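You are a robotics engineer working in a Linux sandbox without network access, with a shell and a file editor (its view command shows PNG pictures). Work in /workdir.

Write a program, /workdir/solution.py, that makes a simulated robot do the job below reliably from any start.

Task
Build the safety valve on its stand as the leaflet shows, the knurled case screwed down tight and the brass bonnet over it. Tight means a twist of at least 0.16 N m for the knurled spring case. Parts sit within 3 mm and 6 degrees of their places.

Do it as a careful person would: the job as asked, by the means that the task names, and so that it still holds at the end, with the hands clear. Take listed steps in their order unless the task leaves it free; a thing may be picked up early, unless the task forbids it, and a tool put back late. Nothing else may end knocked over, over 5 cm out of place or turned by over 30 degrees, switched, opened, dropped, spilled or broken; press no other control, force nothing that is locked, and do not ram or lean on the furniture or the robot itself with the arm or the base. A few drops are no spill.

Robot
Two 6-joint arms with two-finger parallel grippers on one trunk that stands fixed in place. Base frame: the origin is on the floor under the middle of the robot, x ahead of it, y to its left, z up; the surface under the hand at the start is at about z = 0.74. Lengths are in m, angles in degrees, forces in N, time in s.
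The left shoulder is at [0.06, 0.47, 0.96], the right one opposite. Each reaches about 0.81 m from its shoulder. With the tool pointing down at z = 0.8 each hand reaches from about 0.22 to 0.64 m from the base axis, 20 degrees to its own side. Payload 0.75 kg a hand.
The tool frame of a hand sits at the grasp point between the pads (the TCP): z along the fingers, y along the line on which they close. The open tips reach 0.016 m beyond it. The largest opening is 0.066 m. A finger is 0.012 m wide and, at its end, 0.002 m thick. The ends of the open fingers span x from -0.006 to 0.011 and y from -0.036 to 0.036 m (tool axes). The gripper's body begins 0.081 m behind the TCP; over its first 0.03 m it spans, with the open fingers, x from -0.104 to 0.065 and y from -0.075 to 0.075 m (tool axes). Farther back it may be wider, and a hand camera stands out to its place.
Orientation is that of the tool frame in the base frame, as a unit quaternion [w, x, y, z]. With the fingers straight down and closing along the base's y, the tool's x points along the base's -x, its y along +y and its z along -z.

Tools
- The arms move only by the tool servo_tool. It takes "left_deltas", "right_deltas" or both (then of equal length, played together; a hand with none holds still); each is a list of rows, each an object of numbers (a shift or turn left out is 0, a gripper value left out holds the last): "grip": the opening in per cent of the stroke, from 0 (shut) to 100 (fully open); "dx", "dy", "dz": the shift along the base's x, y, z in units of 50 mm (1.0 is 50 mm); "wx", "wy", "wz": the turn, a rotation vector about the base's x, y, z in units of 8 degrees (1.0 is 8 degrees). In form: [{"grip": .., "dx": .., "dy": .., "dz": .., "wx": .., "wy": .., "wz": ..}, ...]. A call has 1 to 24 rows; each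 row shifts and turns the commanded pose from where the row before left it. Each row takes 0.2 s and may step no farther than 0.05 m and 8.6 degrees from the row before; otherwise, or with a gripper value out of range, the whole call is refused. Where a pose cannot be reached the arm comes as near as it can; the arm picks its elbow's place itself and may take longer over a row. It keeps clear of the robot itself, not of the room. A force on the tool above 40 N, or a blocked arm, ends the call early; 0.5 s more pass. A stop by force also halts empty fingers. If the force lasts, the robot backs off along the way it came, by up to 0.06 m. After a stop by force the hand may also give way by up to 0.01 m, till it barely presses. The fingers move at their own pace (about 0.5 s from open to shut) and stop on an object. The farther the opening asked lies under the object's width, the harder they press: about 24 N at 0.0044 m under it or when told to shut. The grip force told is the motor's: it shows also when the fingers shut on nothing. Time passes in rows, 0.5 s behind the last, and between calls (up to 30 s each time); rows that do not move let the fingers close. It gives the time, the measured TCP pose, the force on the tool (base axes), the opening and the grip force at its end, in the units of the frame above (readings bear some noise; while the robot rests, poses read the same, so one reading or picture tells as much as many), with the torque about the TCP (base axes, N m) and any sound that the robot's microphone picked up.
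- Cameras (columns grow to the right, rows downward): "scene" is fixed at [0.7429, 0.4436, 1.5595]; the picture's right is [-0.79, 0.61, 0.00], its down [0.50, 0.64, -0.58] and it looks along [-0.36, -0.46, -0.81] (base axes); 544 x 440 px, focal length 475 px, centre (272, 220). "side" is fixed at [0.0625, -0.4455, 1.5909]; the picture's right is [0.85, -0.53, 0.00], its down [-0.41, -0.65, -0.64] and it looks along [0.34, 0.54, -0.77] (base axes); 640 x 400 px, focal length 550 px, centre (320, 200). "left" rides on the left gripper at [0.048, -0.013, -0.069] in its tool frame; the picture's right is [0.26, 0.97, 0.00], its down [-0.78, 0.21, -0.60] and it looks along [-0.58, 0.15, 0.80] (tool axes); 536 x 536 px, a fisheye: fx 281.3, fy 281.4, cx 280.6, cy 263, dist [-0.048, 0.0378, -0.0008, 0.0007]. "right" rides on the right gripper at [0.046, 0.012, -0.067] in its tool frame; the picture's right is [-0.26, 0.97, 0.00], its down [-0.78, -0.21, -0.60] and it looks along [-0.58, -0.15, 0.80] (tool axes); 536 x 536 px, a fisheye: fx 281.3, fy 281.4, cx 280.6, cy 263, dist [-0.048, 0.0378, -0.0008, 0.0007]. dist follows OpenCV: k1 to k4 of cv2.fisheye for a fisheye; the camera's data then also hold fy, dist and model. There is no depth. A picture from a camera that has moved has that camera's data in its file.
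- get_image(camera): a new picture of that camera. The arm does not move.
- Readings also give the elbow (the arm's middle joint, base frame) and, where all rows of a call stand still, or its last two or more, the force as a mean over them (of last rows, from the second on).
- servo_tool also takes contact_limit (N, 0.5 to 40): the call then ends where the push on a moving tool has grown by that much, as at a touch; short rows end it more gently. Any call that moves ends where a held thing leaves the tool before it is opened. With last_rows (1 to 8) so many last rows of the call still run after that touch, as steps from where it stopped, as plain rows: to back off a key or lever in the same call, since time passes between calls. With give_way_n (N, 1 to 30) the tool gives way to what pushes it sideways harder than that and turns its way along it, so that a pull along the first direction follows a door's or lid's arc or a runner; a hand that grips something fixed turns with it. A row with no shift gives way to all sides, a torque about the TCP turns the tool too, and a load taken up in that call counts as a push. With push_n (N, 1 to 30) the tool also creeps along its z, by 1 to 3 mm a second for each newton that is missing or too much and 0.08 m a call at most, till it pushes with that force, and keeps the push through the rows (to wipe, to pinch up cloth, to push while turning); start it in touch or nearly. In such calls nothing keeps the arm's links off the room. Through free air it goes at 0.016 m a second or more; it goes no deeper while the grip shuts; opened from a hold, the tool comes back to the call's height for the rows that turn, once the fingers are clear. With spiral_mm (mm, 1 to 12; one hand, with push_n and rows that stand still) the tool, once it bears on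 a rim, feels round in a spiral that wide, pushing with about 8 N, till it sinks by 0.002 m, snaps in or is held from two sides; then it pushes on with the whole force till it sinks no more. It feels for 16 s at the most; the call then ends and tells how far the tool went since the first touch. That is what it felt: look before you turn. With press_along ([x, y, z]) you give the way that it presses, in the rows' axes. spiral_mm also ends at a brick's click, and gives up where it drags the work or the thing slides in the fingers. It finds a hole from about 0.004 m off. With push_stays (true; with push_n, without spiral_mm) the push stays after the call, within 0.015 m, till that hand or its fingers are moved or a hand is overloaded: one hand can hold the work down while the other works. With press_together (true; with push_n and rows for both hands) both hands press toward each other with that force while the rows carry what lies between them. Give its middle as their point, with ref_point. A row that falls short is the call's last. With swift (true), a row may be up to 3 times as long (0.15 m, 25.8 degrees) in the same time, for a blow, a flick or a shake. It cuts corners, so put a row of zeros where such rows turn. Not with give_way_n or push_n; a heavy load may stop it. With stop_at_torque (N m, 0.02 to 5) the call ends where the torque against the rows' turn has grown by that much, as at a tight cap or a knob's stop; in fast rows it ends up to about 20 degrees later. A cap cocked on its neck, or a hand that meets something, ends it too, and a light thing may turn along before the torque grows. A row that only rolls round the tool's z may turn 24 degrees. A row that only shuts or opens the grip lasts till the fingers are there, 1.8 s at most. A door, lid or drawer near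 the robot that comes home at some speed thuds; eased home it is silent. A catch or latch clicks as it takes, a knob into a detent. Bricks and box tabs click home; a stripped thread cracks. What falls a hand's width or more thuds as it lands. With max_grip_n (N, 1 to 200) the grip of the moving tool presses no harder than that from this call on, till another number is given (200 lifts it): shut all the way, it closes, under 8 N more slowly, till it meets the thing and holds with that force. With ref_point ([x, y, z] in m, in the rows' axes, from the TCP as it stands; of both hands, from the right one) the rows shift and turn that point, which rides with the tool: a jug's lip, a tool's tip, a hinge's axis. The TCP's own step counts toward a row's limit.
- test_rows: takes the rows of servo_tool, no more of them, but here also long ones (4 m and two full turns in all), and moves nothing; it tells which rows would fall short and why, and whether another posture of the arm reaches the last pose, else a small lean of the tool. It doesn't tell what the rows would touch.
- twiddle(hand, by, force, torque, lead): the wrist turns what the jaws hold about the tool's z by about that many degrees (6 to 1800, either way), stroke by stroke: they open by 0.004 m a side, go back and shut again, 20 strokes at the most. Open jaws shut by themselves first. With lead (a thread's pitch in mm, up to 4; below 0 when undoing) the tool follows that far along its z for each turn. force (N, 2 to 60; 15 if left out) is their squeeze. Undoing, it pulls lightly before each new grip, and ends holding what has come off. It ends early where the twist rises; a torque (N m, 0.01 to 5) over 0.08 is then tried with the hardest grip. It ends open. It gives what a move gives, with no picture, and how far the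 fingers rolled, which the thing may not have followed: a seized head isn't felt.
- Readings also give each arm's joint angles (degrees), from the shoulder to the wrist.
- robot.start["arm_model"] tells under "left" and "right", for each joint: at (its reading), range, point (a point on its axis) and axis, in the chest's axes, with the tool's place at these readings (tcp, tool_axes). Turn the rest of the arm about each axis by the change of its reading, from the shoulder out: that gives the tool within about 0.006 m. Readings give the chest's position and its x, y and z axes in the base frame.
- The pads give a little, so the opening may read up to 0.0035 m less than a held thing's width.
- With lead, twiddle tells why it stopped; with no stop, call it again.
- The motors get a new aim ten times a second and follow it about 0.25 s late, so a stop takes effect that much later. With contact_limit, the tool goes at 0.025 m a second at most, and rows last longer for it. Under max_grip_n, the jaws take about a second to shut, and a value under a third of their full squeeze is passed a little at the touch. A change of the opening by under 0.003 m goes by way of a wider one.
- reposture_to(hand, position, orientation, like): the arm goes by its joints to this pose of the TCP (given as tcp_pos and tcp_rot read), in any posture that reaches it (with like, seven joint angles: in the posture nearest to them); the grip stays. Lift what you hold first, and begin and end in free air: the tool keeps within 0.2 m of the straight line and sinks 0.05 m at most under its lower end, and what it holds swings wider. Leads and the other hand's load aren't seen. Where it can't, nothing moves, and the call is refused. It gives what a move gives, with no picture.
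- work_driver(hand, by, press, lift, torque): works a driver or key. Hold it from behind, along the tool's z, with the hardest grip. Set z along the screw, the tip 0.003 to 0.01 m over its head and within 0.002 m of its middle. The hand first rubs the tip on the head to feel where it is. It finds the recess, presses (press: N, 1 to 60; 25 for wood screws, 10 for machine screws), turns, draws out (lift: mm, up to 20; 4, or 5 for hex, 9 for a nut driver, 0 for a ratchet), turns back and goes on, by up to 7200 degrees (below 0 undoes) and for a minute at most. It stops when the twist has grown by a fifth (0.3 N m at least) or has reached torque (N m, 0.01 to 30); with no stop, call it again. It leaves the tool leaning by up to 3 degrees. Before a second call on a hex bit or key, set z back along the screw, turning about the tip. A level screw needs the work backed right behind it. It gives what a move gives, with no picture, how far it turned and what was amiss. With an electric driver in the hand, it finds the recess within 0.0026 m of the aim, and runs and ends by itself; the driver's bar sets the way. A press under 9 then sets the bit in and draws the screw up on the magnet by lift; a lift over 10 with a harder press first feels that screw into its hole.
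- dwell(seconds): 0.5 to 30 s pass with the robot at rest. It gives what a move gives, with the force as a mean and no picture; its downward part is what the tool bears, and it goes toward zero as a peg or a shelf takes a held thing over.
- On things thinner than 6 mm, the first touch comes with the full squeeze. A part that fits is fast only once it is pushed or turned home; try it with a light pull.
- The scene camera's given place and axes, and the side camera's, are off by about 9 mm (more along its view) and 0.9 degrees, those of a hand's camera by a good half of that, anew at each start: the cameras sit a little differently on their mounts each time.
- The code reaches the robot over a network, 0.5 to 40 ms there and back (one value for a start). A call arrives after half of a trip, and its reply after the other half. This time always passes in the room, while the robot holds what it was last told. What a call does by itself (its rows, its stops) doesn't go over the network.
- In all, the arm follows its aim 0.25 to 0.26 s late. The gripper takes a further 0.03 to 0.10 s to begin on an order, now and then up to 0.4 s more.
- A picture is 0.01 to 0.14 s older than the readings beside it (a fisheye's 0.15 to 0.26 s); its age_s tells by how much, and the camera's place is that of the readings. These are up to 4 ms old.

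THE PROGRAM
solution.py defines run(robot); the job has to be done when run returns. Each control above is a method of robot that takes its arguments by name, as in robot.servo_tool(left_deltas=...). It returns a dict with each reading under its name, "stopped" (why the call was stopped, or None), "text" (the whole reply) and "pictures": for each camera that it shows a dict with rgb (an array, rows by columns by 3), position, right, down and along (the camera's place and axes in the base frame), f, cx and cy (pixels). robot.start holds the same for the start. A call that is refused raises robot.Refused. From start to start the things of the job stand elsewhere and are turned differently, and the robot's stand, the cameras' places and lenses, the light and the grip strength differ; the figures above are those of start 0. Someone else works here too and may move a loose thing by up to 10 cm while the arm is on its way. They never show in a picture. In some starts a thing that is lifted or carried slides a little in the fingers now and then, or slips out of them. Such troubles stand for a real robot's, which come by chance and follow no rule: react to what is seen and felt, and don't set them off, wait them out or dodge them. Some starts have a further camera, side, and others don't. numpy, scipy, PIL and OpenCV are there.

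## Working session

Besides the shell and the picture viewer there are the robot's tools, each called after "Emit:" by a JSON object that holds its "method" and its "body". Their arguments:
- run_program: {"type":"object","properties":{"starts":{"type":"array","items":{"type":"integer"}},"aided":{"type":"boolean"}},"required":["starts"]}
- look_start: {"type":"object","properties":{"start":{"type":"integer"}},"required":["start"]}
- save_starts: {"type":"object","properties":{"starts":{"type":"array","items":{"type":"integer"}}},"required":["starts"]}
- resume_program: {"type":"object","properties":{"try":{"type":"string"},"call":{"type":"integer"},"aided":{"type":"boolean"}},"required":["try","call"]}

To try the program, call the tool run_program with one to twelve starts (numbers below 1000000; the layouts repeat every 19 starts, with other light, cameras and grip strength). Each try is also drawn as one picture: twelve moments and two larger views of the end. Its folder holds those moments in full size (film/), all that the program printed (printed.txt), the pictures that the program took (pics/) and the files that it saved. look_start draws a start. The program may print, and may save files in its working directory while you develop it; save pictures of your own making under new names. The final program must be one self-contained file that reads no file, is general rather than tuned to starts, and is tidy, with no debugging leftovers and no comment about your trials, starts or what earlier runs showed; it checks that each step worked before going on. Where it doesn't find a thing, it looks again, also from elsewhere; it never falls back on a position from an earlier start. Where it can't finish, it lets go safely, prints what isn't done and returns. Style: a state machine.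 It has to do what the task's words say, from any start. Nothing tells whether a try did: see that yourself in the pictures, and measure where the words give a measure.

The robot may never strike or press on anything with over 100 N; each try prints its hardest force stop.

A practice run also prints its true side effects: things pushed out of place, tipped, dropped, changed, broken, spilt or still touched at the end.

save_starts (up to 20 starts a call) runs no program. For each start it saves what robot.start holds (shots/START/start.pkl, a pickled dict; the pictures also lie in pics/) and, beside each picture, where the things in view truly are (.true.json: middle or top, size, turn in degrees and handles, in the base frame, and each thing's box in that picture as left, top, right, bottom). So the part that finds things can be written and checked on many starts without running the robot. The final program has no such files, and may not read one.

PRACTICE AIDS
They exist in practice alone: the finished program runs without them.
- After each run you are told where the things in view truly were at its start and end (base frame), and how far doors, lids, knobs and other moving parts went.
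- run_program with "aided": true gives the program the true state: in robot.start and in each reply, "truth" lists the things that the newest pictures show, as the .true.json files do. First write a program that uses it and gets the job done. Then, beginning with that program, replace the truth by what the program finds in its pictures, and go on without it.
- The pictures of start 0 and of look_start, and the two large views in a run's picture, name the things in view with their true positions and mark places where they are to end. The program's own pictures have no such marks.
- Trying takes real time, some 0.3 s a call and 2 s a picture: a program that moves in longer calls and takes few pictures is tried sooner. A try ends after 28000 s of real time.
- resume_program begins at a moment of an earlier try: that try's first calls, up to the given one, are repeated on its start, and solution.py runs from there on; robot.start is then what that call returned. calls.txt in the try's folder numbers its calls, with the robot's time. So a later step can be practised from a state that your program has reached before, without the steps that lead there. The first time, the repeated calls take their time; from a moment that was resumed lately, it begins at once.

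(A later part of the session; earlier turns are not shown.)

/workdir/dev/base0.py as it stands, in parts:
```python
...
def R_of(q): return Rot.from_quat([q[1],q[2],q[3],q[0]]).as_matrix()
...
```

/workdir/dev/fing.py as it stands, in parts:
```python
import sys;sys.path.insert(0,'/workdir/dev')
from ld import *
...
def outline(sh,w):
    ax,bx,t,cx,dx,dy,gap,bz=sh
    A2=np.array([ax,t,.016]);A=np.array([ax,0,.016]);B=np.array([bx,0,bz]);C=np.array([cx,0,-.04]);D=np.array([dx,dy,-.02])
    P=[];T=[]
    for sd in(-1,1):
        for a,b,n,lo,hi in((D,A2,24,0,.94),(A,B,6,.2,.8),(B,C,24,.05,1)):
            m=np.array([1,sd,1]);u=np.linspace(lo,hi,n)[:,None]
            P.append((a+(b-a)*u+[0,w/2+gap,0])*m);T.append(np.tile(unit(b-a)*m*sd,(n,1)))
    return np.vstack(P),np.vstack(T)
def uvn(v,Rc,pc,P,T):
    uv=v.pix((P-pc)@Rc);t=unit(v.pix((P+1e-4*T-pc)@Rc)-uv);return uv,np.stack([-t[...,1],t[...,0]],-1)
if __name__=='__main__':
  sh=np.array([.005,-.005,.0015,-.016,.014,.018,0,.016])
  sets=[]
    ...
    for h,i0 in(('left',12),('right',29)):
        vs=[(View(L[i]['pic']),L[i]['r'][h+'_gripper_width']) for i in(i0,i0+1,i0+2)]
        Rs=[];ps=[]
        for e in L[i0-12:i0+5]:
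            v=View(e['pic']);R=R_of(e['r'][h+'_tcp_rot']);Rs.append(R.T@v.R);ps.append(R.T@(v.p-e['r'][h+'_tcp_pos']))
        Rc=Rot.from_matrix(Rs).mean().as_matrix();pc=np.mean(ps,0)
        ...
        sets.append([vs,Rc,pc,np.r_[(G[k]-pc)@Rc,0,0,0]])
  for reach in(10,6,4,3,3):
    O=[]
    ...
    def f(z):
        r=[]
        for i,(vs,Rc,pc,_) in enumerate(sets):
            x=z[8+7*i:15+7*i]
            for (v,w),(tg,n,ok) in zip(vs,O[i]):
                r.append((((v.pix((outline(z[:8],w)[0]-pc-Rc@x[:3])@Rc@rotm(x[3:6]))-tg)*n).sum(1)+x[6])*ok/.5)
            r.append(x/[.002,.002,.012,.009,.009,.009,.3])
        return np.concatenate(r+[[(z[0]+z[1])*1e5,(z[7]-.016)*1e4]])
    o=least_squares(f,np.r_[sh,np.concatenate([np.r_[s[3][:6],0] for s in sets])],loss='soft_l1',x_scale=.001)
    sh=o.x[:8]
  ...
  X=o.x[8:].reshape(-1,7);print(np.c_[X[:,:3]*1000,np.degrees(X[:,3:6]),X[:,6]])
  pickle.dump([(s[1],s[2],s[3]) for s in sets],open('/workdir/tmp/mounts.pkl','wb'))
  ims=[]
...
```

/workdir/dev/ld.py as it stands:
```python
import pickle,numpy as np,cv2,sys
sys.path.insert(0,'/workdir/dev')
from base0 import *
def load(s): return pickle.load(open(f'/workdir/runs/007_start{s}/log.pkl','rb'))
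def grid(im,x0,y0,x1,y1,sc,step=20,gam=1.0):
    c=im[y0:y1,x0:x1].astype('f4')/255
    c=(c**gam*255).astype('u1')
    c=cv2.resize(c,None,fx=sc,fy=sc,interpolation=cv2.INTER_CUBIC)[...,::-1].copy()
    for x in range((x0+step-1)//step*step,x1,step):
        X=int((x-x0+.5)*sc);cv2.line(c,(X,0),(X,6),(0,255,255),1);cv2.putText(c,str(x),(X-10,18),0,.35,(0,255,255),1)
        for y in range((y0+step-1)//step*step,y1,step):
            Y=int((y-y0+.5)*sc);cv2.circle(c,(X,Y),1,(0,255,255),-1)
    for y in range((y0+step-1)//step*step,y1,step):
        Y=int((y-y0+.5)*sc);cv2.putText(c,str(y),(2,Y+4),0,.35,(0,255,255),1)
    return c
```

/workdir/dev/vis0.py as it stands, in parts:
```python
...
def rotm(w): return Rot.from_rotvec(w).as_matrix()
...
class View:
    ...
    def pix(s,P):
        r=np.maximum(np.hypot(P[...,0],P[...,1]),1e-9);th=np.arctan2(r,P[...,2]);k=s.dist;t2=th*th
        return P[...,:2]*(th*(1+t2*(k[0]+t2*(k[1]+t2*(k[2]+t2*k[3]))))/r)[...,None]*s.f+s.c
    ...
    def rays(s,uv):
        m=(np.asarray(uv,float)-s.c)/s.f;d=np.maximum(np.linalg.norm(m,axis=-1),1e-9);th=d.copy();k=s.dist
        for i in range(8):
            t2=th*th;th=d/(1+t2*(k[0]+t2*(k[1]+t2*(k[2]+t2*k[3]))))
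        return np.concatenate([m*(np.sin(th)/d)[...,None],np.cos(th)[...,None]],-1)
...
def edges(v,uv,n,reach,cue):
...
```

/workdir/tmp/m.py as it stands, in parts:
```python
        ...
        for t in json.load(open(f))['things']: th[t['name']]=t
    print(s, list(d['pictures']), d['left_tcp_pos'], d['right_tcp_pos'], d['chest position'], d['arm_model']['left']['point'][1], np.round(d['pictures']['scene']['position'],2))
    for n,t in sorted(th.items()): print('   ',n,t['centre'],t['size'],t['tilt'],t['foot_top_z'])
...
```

```bash
cd /workdir; sed -i 's/sh=np.array(\[.005,-.005,.0015,-.016,.014,.018,0,.016\])/sh=np.array([.005,-.005,.0015,-.0163,.012,.017,0,.016])/; s/(z\[7\]-.016)\*1e4\]/(z[7]-.016)*1e4,z[6]*(1e5 if reach>3 else 0)]/' dev/fing.py; python3 dev/fing.py
```

```text
2 left [0.256 0.228 0.146] [ 47.463 -13.165 -68.565] [-4.5 -0.  12. ] 0.6062745 -0.04542695
2 right [0.199 0.204 0.138] [ 47.606  13.085 -68.657] [-1.5  6.  -0. ] 0.749627 -0.081673235
6 left [0.274 0.231 0.152] [ 47.136 -12.932 -68.592] [-1.5  1.5  4. ] 0.65320426 -0.08797859
6 right [0.308 0.113 0.15 ] [ 47.84   13.205 -68.659] [-3.   4.5  0. ] 0.77638394 -0.07700629
12 left [0.297 0.347 0.164] [ 48.517 -13.155 -68.418] [ 3.  3. 10.] 0.7578806 -0.055550225
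12 right [0.322 0.271 0.118] [ 47.139  12.207 -68.41 ] [ 1.5  6.  16. ] 0.75105906 -0.09494034
16 left [0.462 0.164 0.149] [ 47.78  -11.713 -68.317] [6.  1.5 2. ] 0.7606014 -0.07301921
16 right [0.186 0.315 0.16 ] [ 48.585  12.437 -68.445] [ 3. -0. 22.] 0.71017075 -0.048385747
10 [  3.739  -3.739  -2.08  -14.315  12.444  11.239   3.623  16.019] 3.8930092173202304
6 [  3.401  -3.401  -1.979 -14.417  10.403  15.025   0.484  16.026] 2.1540194756003603
4 [  5.184  -5.184  -2.25  -15.932  11.75   15.38    1.026  16.008] 1.6302991226528836
3 [  5.722  -5.722  -4.666 -17.806  11.445  14.722   2.156  16.009] 0.9210266053576294
3 [  6.228  -6.228  -6.473 -18.41   11.611  13.579   2.875  16.016] 0.8760714910739552
[[  0.111 -13.829  31.573  -4.439  -5.63   -3.453   3.515]
 [ -0.101   9.283  -4.838   0.327  -1.45   -1.041   0.205]
 [ -1.66    3.938   0.092   0.179   0.774   0.514   0.028]
 [ -2.683   6.859  -4.35   -0.117  -1.086  -1.2     0.018]
 [  5.62   -7.966  24.466  -3.227  -3.9    -3.664   0.284]
 [  0.339  11.672   7.393   1.501   1.089  -0.013   0.694]
 [  5.818   4.319  -3.859   0.126   1.353   0.992   0.279]
 [  1.26   -9.462  39.411  -0.961   3.472   1.74    0.327]]
```

View /workdir/tmp/a.png

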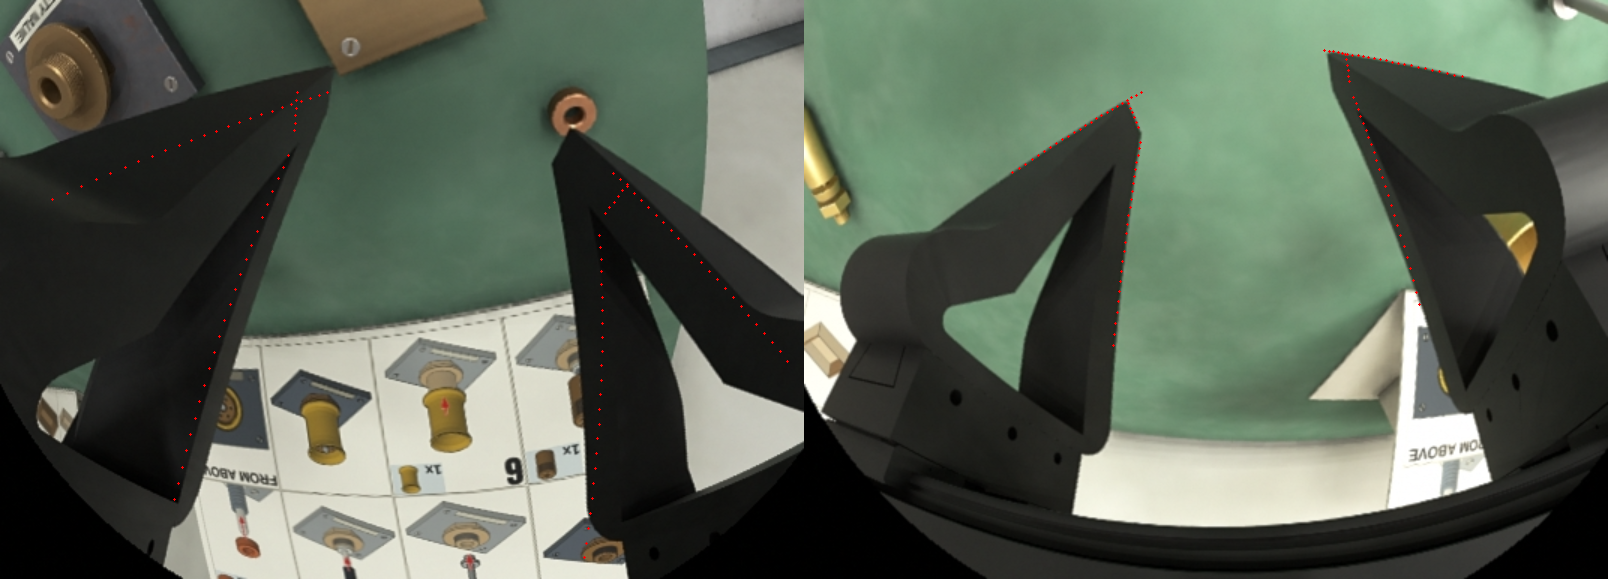

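```bash
cd /workdir; cat > tmp/f2.py <<'E'
import sys;sys.path.insert(0,'/workdir/dev')
from fing import *
sh=np.array([.005,-.005,.0015,-.0163,.012,.017,0,.016])
ims=[]
for s,h,i0,x in((2,'left',12,[-4.5,0,12]),(16,'right',29,[3,0,22])):
    L=load(s)
    for i in (i0,i0+2):
        e=L[i];v=View(e['pic']);R=R_of(e['r'][h+'_tcp_rot']);Rc=R.T@v.R;pc=R.T@(v.p-e['r'][h+'_tcp_pos'])
        im=cv2.resize(v.raw[150:,:,::-1],None,fx=1.5,fy=1.5);uv,n=uvn(v,Rc,pc+Rc@x/1000,*outline(sh,e['r'][h+'_gripper_width']))
        off,st=edges(v,uv,n,10,np.full((len(uv),3),.577))
        for u,o,nn in zip(uv,off,n):
            cv2.circle(im,tuple(((u-[0,150]+.5)*1.5).astype(int)),1,(0,0,255),-1);cv2.circle(im,tuple(((u+o*nn-[0,150]+.5)*1.5).astype(int)),1,(0,255,255),-1)
        ims.append(im)
cv2.imwrite('/workdir/tmp/a.png',np.vstack([np.hstack(ims[:2]),np.hstack(ims[2:])]))
E
python3 tmp/f2.py
```

```text
(no output)
```

View /workdir/tmp/a.png

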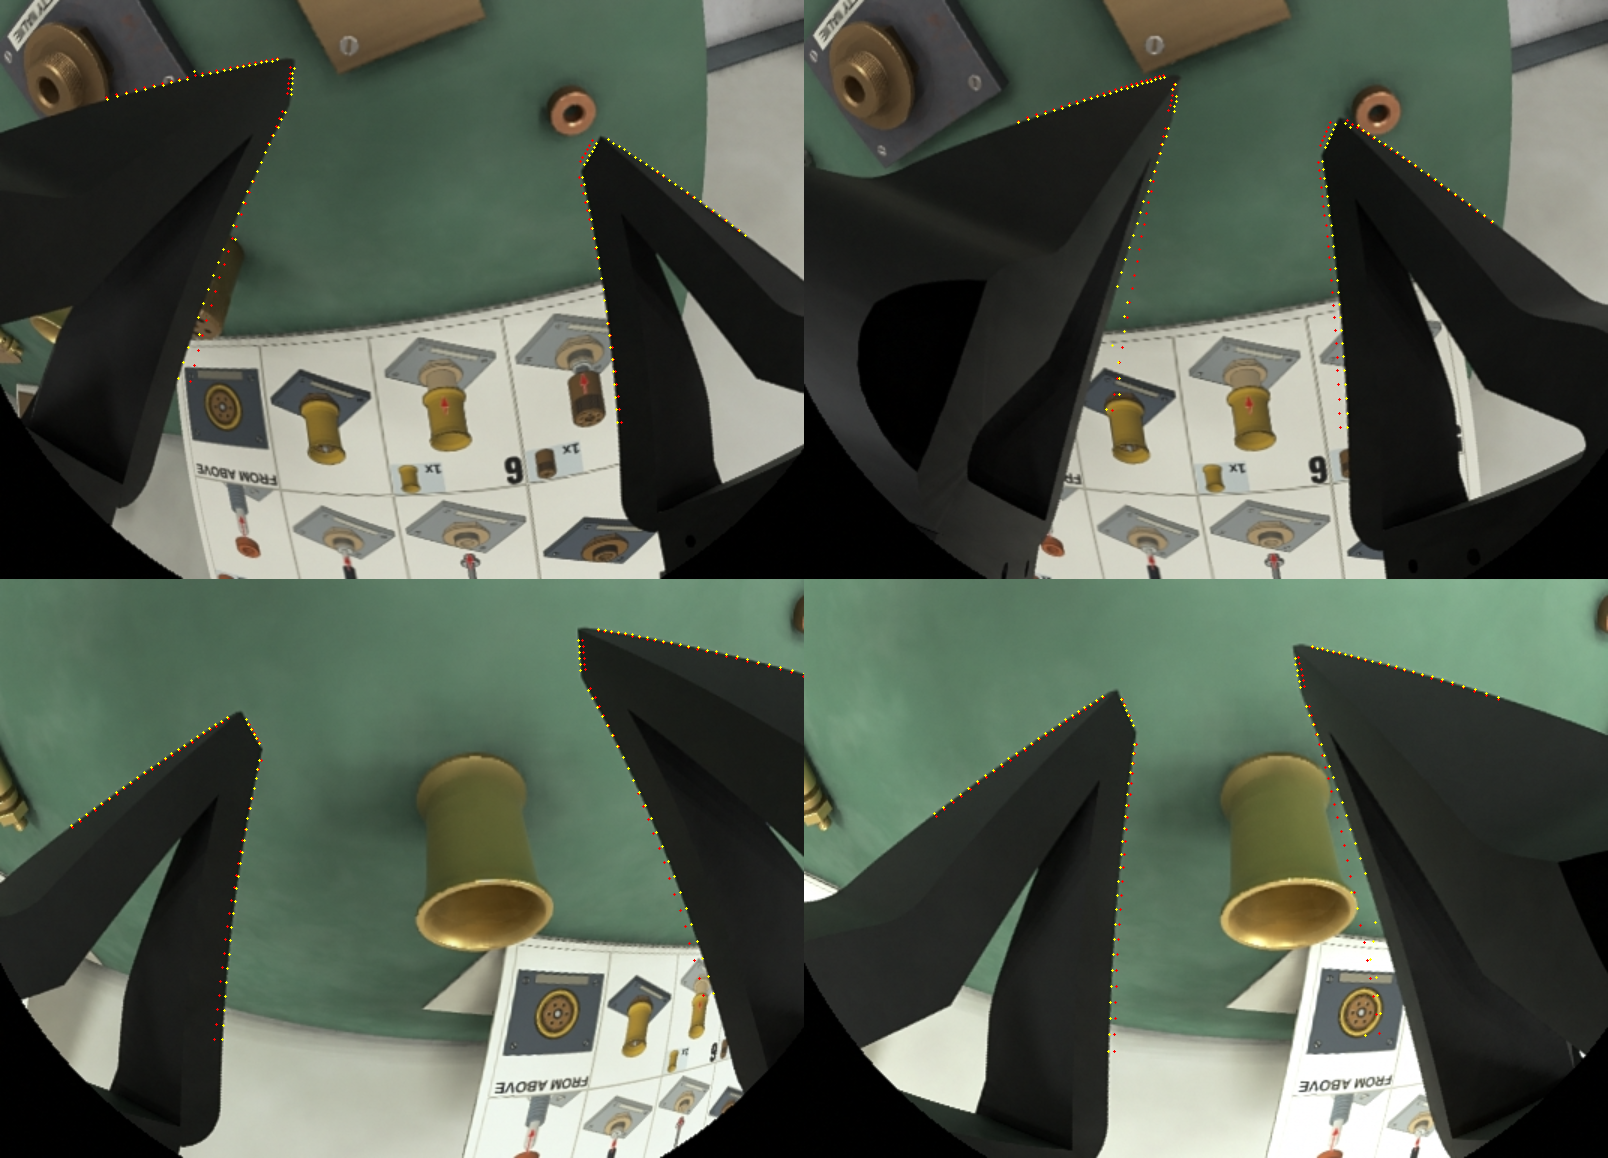

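```bash
cd /workdir; python3 - <<'E'
s=open('dev/fing.py').read()
s=s.replace("gap,bz=sh","gap,cy=sh;bz=.016").replace("C=np.array([cx,0,-.04])","C=np.array([cx,cy,-.04])").replace(".012,.017,0,.016])",".012,.017,0,.002])").replace("(z[7]-.016)*1e4,","").replace("loss='soft_l1'","loss='cauchy',f_scale=max(1,reach-3),max_nfev=30").replace("(10,6,4,3,3)","(8,6,4,3,3)")
s=s.replace("r.append(x/[.002,.002,.012,.009,.009,.009,.3])","r.append(np.repeat(x/[.003,.003,.012,.009,.009,.009,.2],25)/5)").replace("[[(z[0]+z[1])*1e5,z[6]*(1e5 if reach>3 else 0)]]","[np.repeat([(z[0]+z[1])*1e4,z[6]*(1e4 if reach>3 else 0)],400)/5]")
open('dev/fing.py','w').write(s)
E
python3 dev/fing.py
```

```text
2 left [0.256 0.228 0.146] [ 47.463 -13.165 -68.565] [-4.5 -0.  12. ] 0.58608234 -0.04542695
2 right [0.199 0.204 0.138] [ 47.606  13.085 -68.657] [-1.5  6.  -2. ] 0.6658504 -0.08238424
6 left [0.274 0.231 0.152] [ 47.136 -12.932 -68.592] [-1.5  3.   0. ] 0.6220859 -0.104847014
6 right [0.308 0.113 0.15 ] [ 47.84   13.205 -68.659] [-3.  6. -4.] 0.8282208 -0.07854225
12 left [0.297 0.347 0.164] [ 48.517 -13.155 -68.418] [3. 3. 8.] 0.7754417 -0.073892675
12 right [0.322 0.271 0.118] [ 47.139  12.207 -68.41 ] [ 1.5  6.  14. ] 0.59270644 -0.09576232
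16 left [0.462 0.164 0.149] [ 47.78  -11.713 -68.317] [ 6.  3. -2.] 0.7456143 -0.079546385
16 right [0.186 0.315 0.16 ] [ 48.585  12.437 -68.445] [ 3.   1.5 18. ] 0.68191797 -0.048385747
8 [  4.837  -4.836   2.391 -23.904  12.28   17.604  -0.016   5.163] 0.5306503278151328
6 [  4.924  -4.923   2.122 -25.128  12.166  17.814  -0.018   5.652] 0.21526778737129415
4 [  4.909  -4.908   2.147 -25.089  12.177  17.724  -0.024   5.63 ] 0.21424274290609216
3 [  4.905  -4.904   2.217 -25.241  12.147  17.857  -0.087   5.707] 0.20125989907190767
3 [  4.906  -4.906   2.218 -25.232  12.153  17.846  -0.086   5.705] 0.20125083731641077
[[-5.262 -1.081 13.168 -0.286 -0.043 -0.211  0.106]
 [-0.504  7.259 -3.338 -0.025 -0.326 -0.157  0.114]
 [-1.268  2.265  1.64  -0.127 -0.227 -0.1   -0.863]
 [-2.357  4.819 -2.291 -0.277 -0.343 -0.296  0.057]
 [ 2.027  3.485  8.006  0.117  0.089 -0.273 -0.11 ]
 [ 1.996  6.643 13.255 -0.547  0.159 -0.189 -0.15 ]
 [ 6.987  2.395 -1.186  0.182 -0.147  0.103  0.159]
 [ 3.362 -0.176 21.565 -0.199  0.136  0.082  0.228]]
```

```bash
cd /workdir; python3 - <<'E'
import sys;sys.path.insert(0,'/workdir/dev')
from ld import *
L=load(12)
a=grid(L[2]['pic']['rgb'],140,40,536,320,2.0);b=grid(L[4]['pic']['rgb'],100,0,496,340,2.0)
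c=grid(L[7]['pic']['rgb'],160,160,360,300,3.96);d=grid(L[5]['pic']['rgb'],180,0,440,182,3.047)
o=np.zeros((1240,1600,3),'u1')
o[:560,:792]=a;o[:680,800:1592]=b;o[680:680+c.shape[0],:c.shape[1]]=c;o[680:680+d.shape[0],800:800+d.shape[1]]=d
cv2.imwrite('tmp/a.png',o)
E
```

```text
(no output)
```

View /workdir/tmp/a.png

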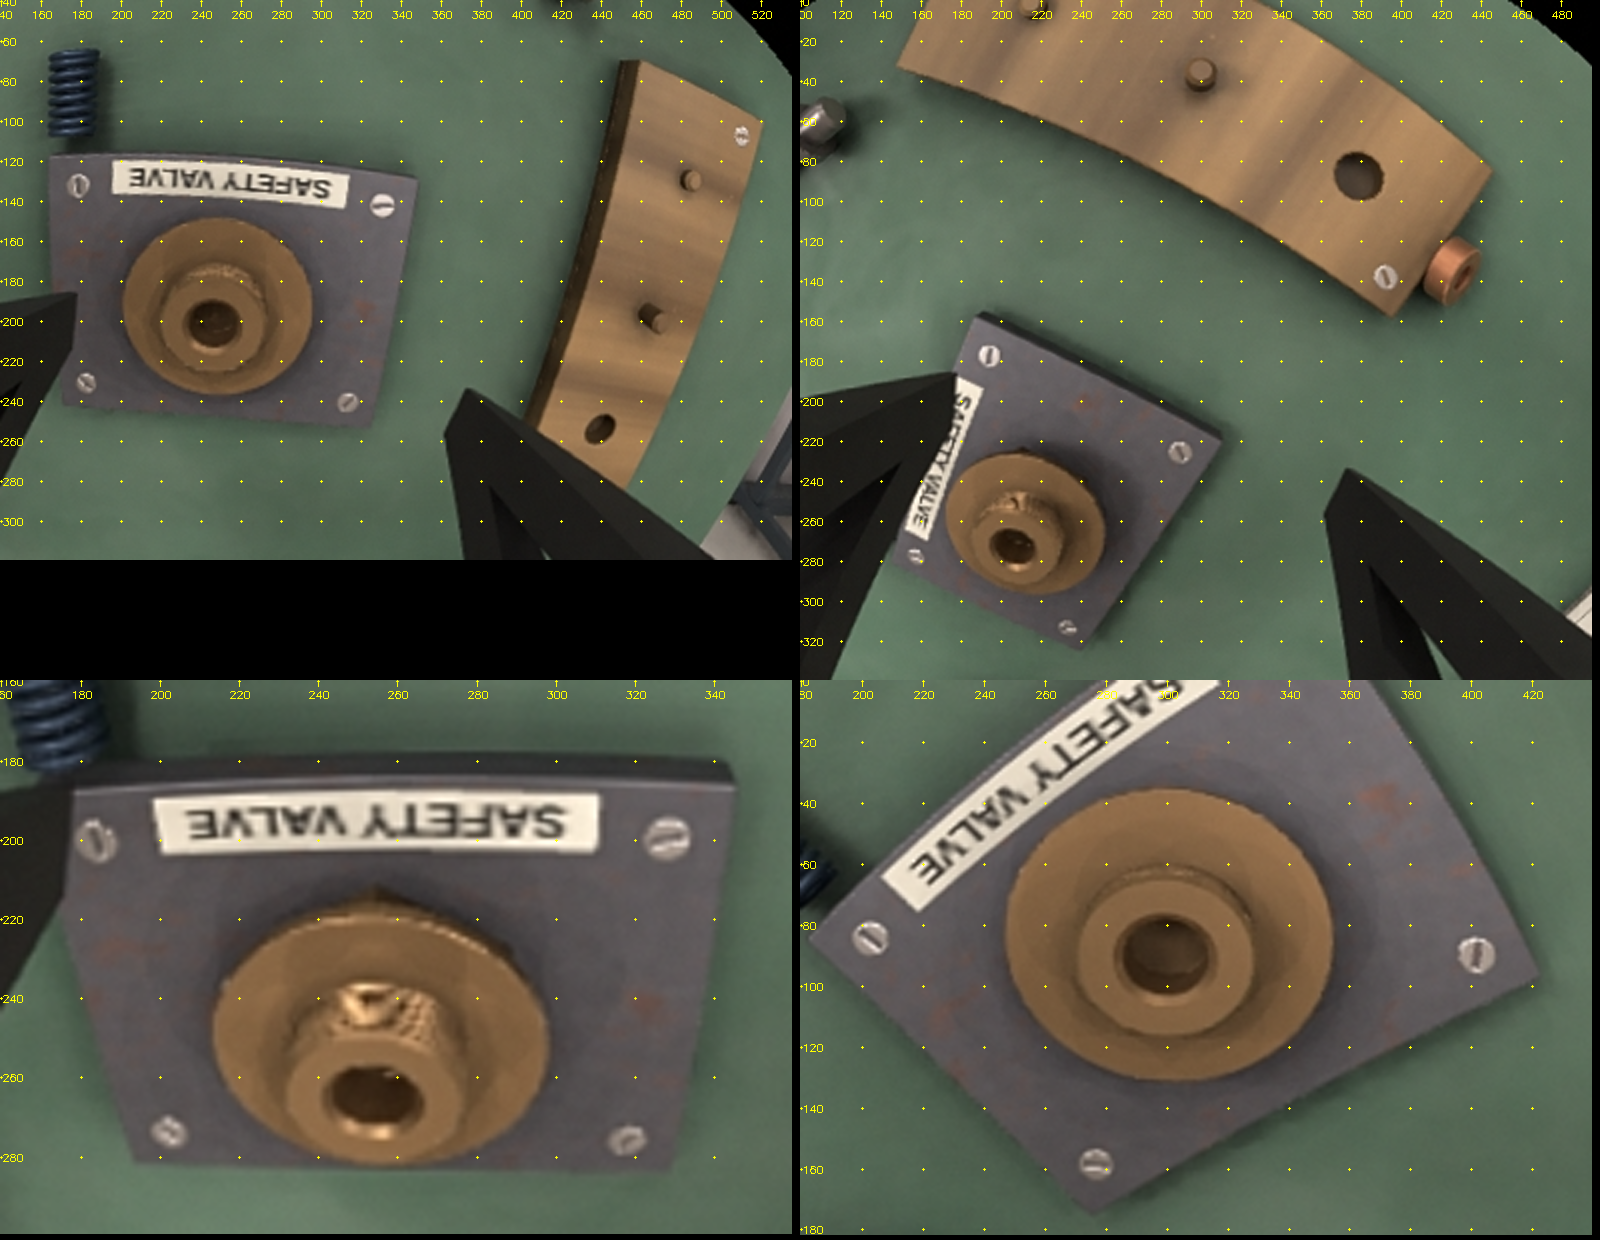

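```bash
cd /workdir; cat > tmp/ba0.py <<'E'
import sys;sys.path.insert(0,'/workdir/dev')
from ld import *
from vis0 import *
from scipy.optimize import least_squares
L=load(12);Rc,pc,x=pickle.load(open('tmp/mounts.pkl','rb'))[4];pc=pc+Rc@x[:3];Rc=Rc@rotm(x[3:])
obs={2:dict(c00=(164,117),c01=(348.5,128),c11=(324,253),c10=(171.5,241.5),s00=(179,132),s01=(331,142),s11=(313,240.5),s10=(183,230.5),l0=(196.5,119.5),l1=(314,126.5),l2=(312.5,143.5),l3=(195.5,136),fl=(248.5,192.5),bo=(246,200),r00=(460,69.5),r01=(521.5,101.5),rs0=(510.5,107.5),hole=(439.5,254),p1=(485.5,130),p2=(469.5,201)),
4:dict(c01=(189.5,158.5),c11=(310.5,221.5),c10=(240.5,324),s01=(194,177),s11=(289.5,225.5),s10=(233,313),s00=(157.5,277.5),fl=(212,261.5),bo=(206.5,272),r00=(147.5,32.5),r10=(396,158.5),r11=(446,84.5),rs1=(392,138),hole=(379,87),p2=(300,35.5),p1=(217,1)),
7:dict(c01=(345.1,186.8),c11=(329.2,283.2),c10=(193.3,281),s00=(184,200.7),s01=(327.9,199.4),s11=(317.8,275.7),s10=(202.2,273.6),fl=(255.7,249.6),bo=(254,264.8))}
names=sorted({k for o in obs.values() for k in o})
V={}
for i in obs:
    v=View(L[i]['pic']);R=R_of(L[i]['r']['left_tcp_rot']);v.R=R@Rc;v.p=R@pc+L[i]['r']['left_tcp_pos'];V[i]=v
X0=[]
for n in names:
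    i=[i for i in obs if n in obs[i]][0];d=V[i].R@V[i].rays(obs[i][n]);X0.append(V[i].p+d*(.75-V[i].p[2])/d[2])
def f(z):
    X=dict(zip(names,z[18:].reshape(-1,3)));r=[]
    for k,i in enumerate(obs):
        v=V[i];x=z[6*k:6*k+6]
        for n,uv in obs[i].items(): r+=list(v.pix((X[n]-v.p-x[:3])@rotm(x[3:])@v.R)-uv)
        r+=list(x[:3]/.03)+list(x[3:]/.2)
    r+=[(X[n][2]-.75)/1e-4 for n in names if n[0] in 'cl']+[(X[n][2]-.754)/1e-3 for n in names if n[0] in 'r']+[(X['c01'][1]-X['c00'][1]-.12)/1e-4,(X['c01'][0]-X['c00'][0])/1e-4]
    return r
o=least_squares(f,np.r_[np.zeros(18),np.ravel(X0)]);X=o.x[18:].reshape(-1,3);c=X[:].copy();c=np.mean([X[names.index(n)] for n in('c00','c01','c10','c11')],0)-[0,0,.01]
print(c,np.std(o.fun),o.x[:18].reshape(3,6))
for n,x in zip(names,X): print(n,np.round((x-c)*1000,1),end='; ')
E
python3 tmp/ba0.py
```

```text
[0.402 0.017 0.74 ] 0.263583145270751 [[-0.    -0.001  0.004  0.011  0.03  -0.003]
 [ 0.002  0.002  0.003  0.006  0.036 -0.006]
 [-0.001 -0.001  0.001  0.016  0.015 -0.001]]
bo [-0.8  0.9 36.2]; c00 [-47.7 -60.1  10. ]; c01 [-47.7  59.9  10. ]; c10 [ 48.2 -59.7  10. ]; c11 [47.2 60.  10. ]; fl [-0.4  0.7 21.4]; hole [ 34.5 161.6  12.8]; l0 [-45.4 -37.3  10. ]; l1 [-46.   37.6  10. ]; l2 [-34.6  38.2  10. ]; l3 [-34.2 -37.7  10. ]; p1 [-75.9 162.4  16.1]; p2 [-20.4 161.3  23.9]; r00 [-110.9  129.3   14.3]; r01 [-110.3  194.    14. ]; r10 [ 69.4 129.7  14. ]; r11 [ 68.5 192.7  14. ]; rs0 [-101.3  183.7   14. ]; rs1 [ 59.1 139.1  14. ]; s00 [-37.7 -48.   13.4]; s01 [-37.9  49.6  11.4]; s10 [ 36.1 -48.2  12.3]; s11 [36.6 49.5 10.7]; 
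```

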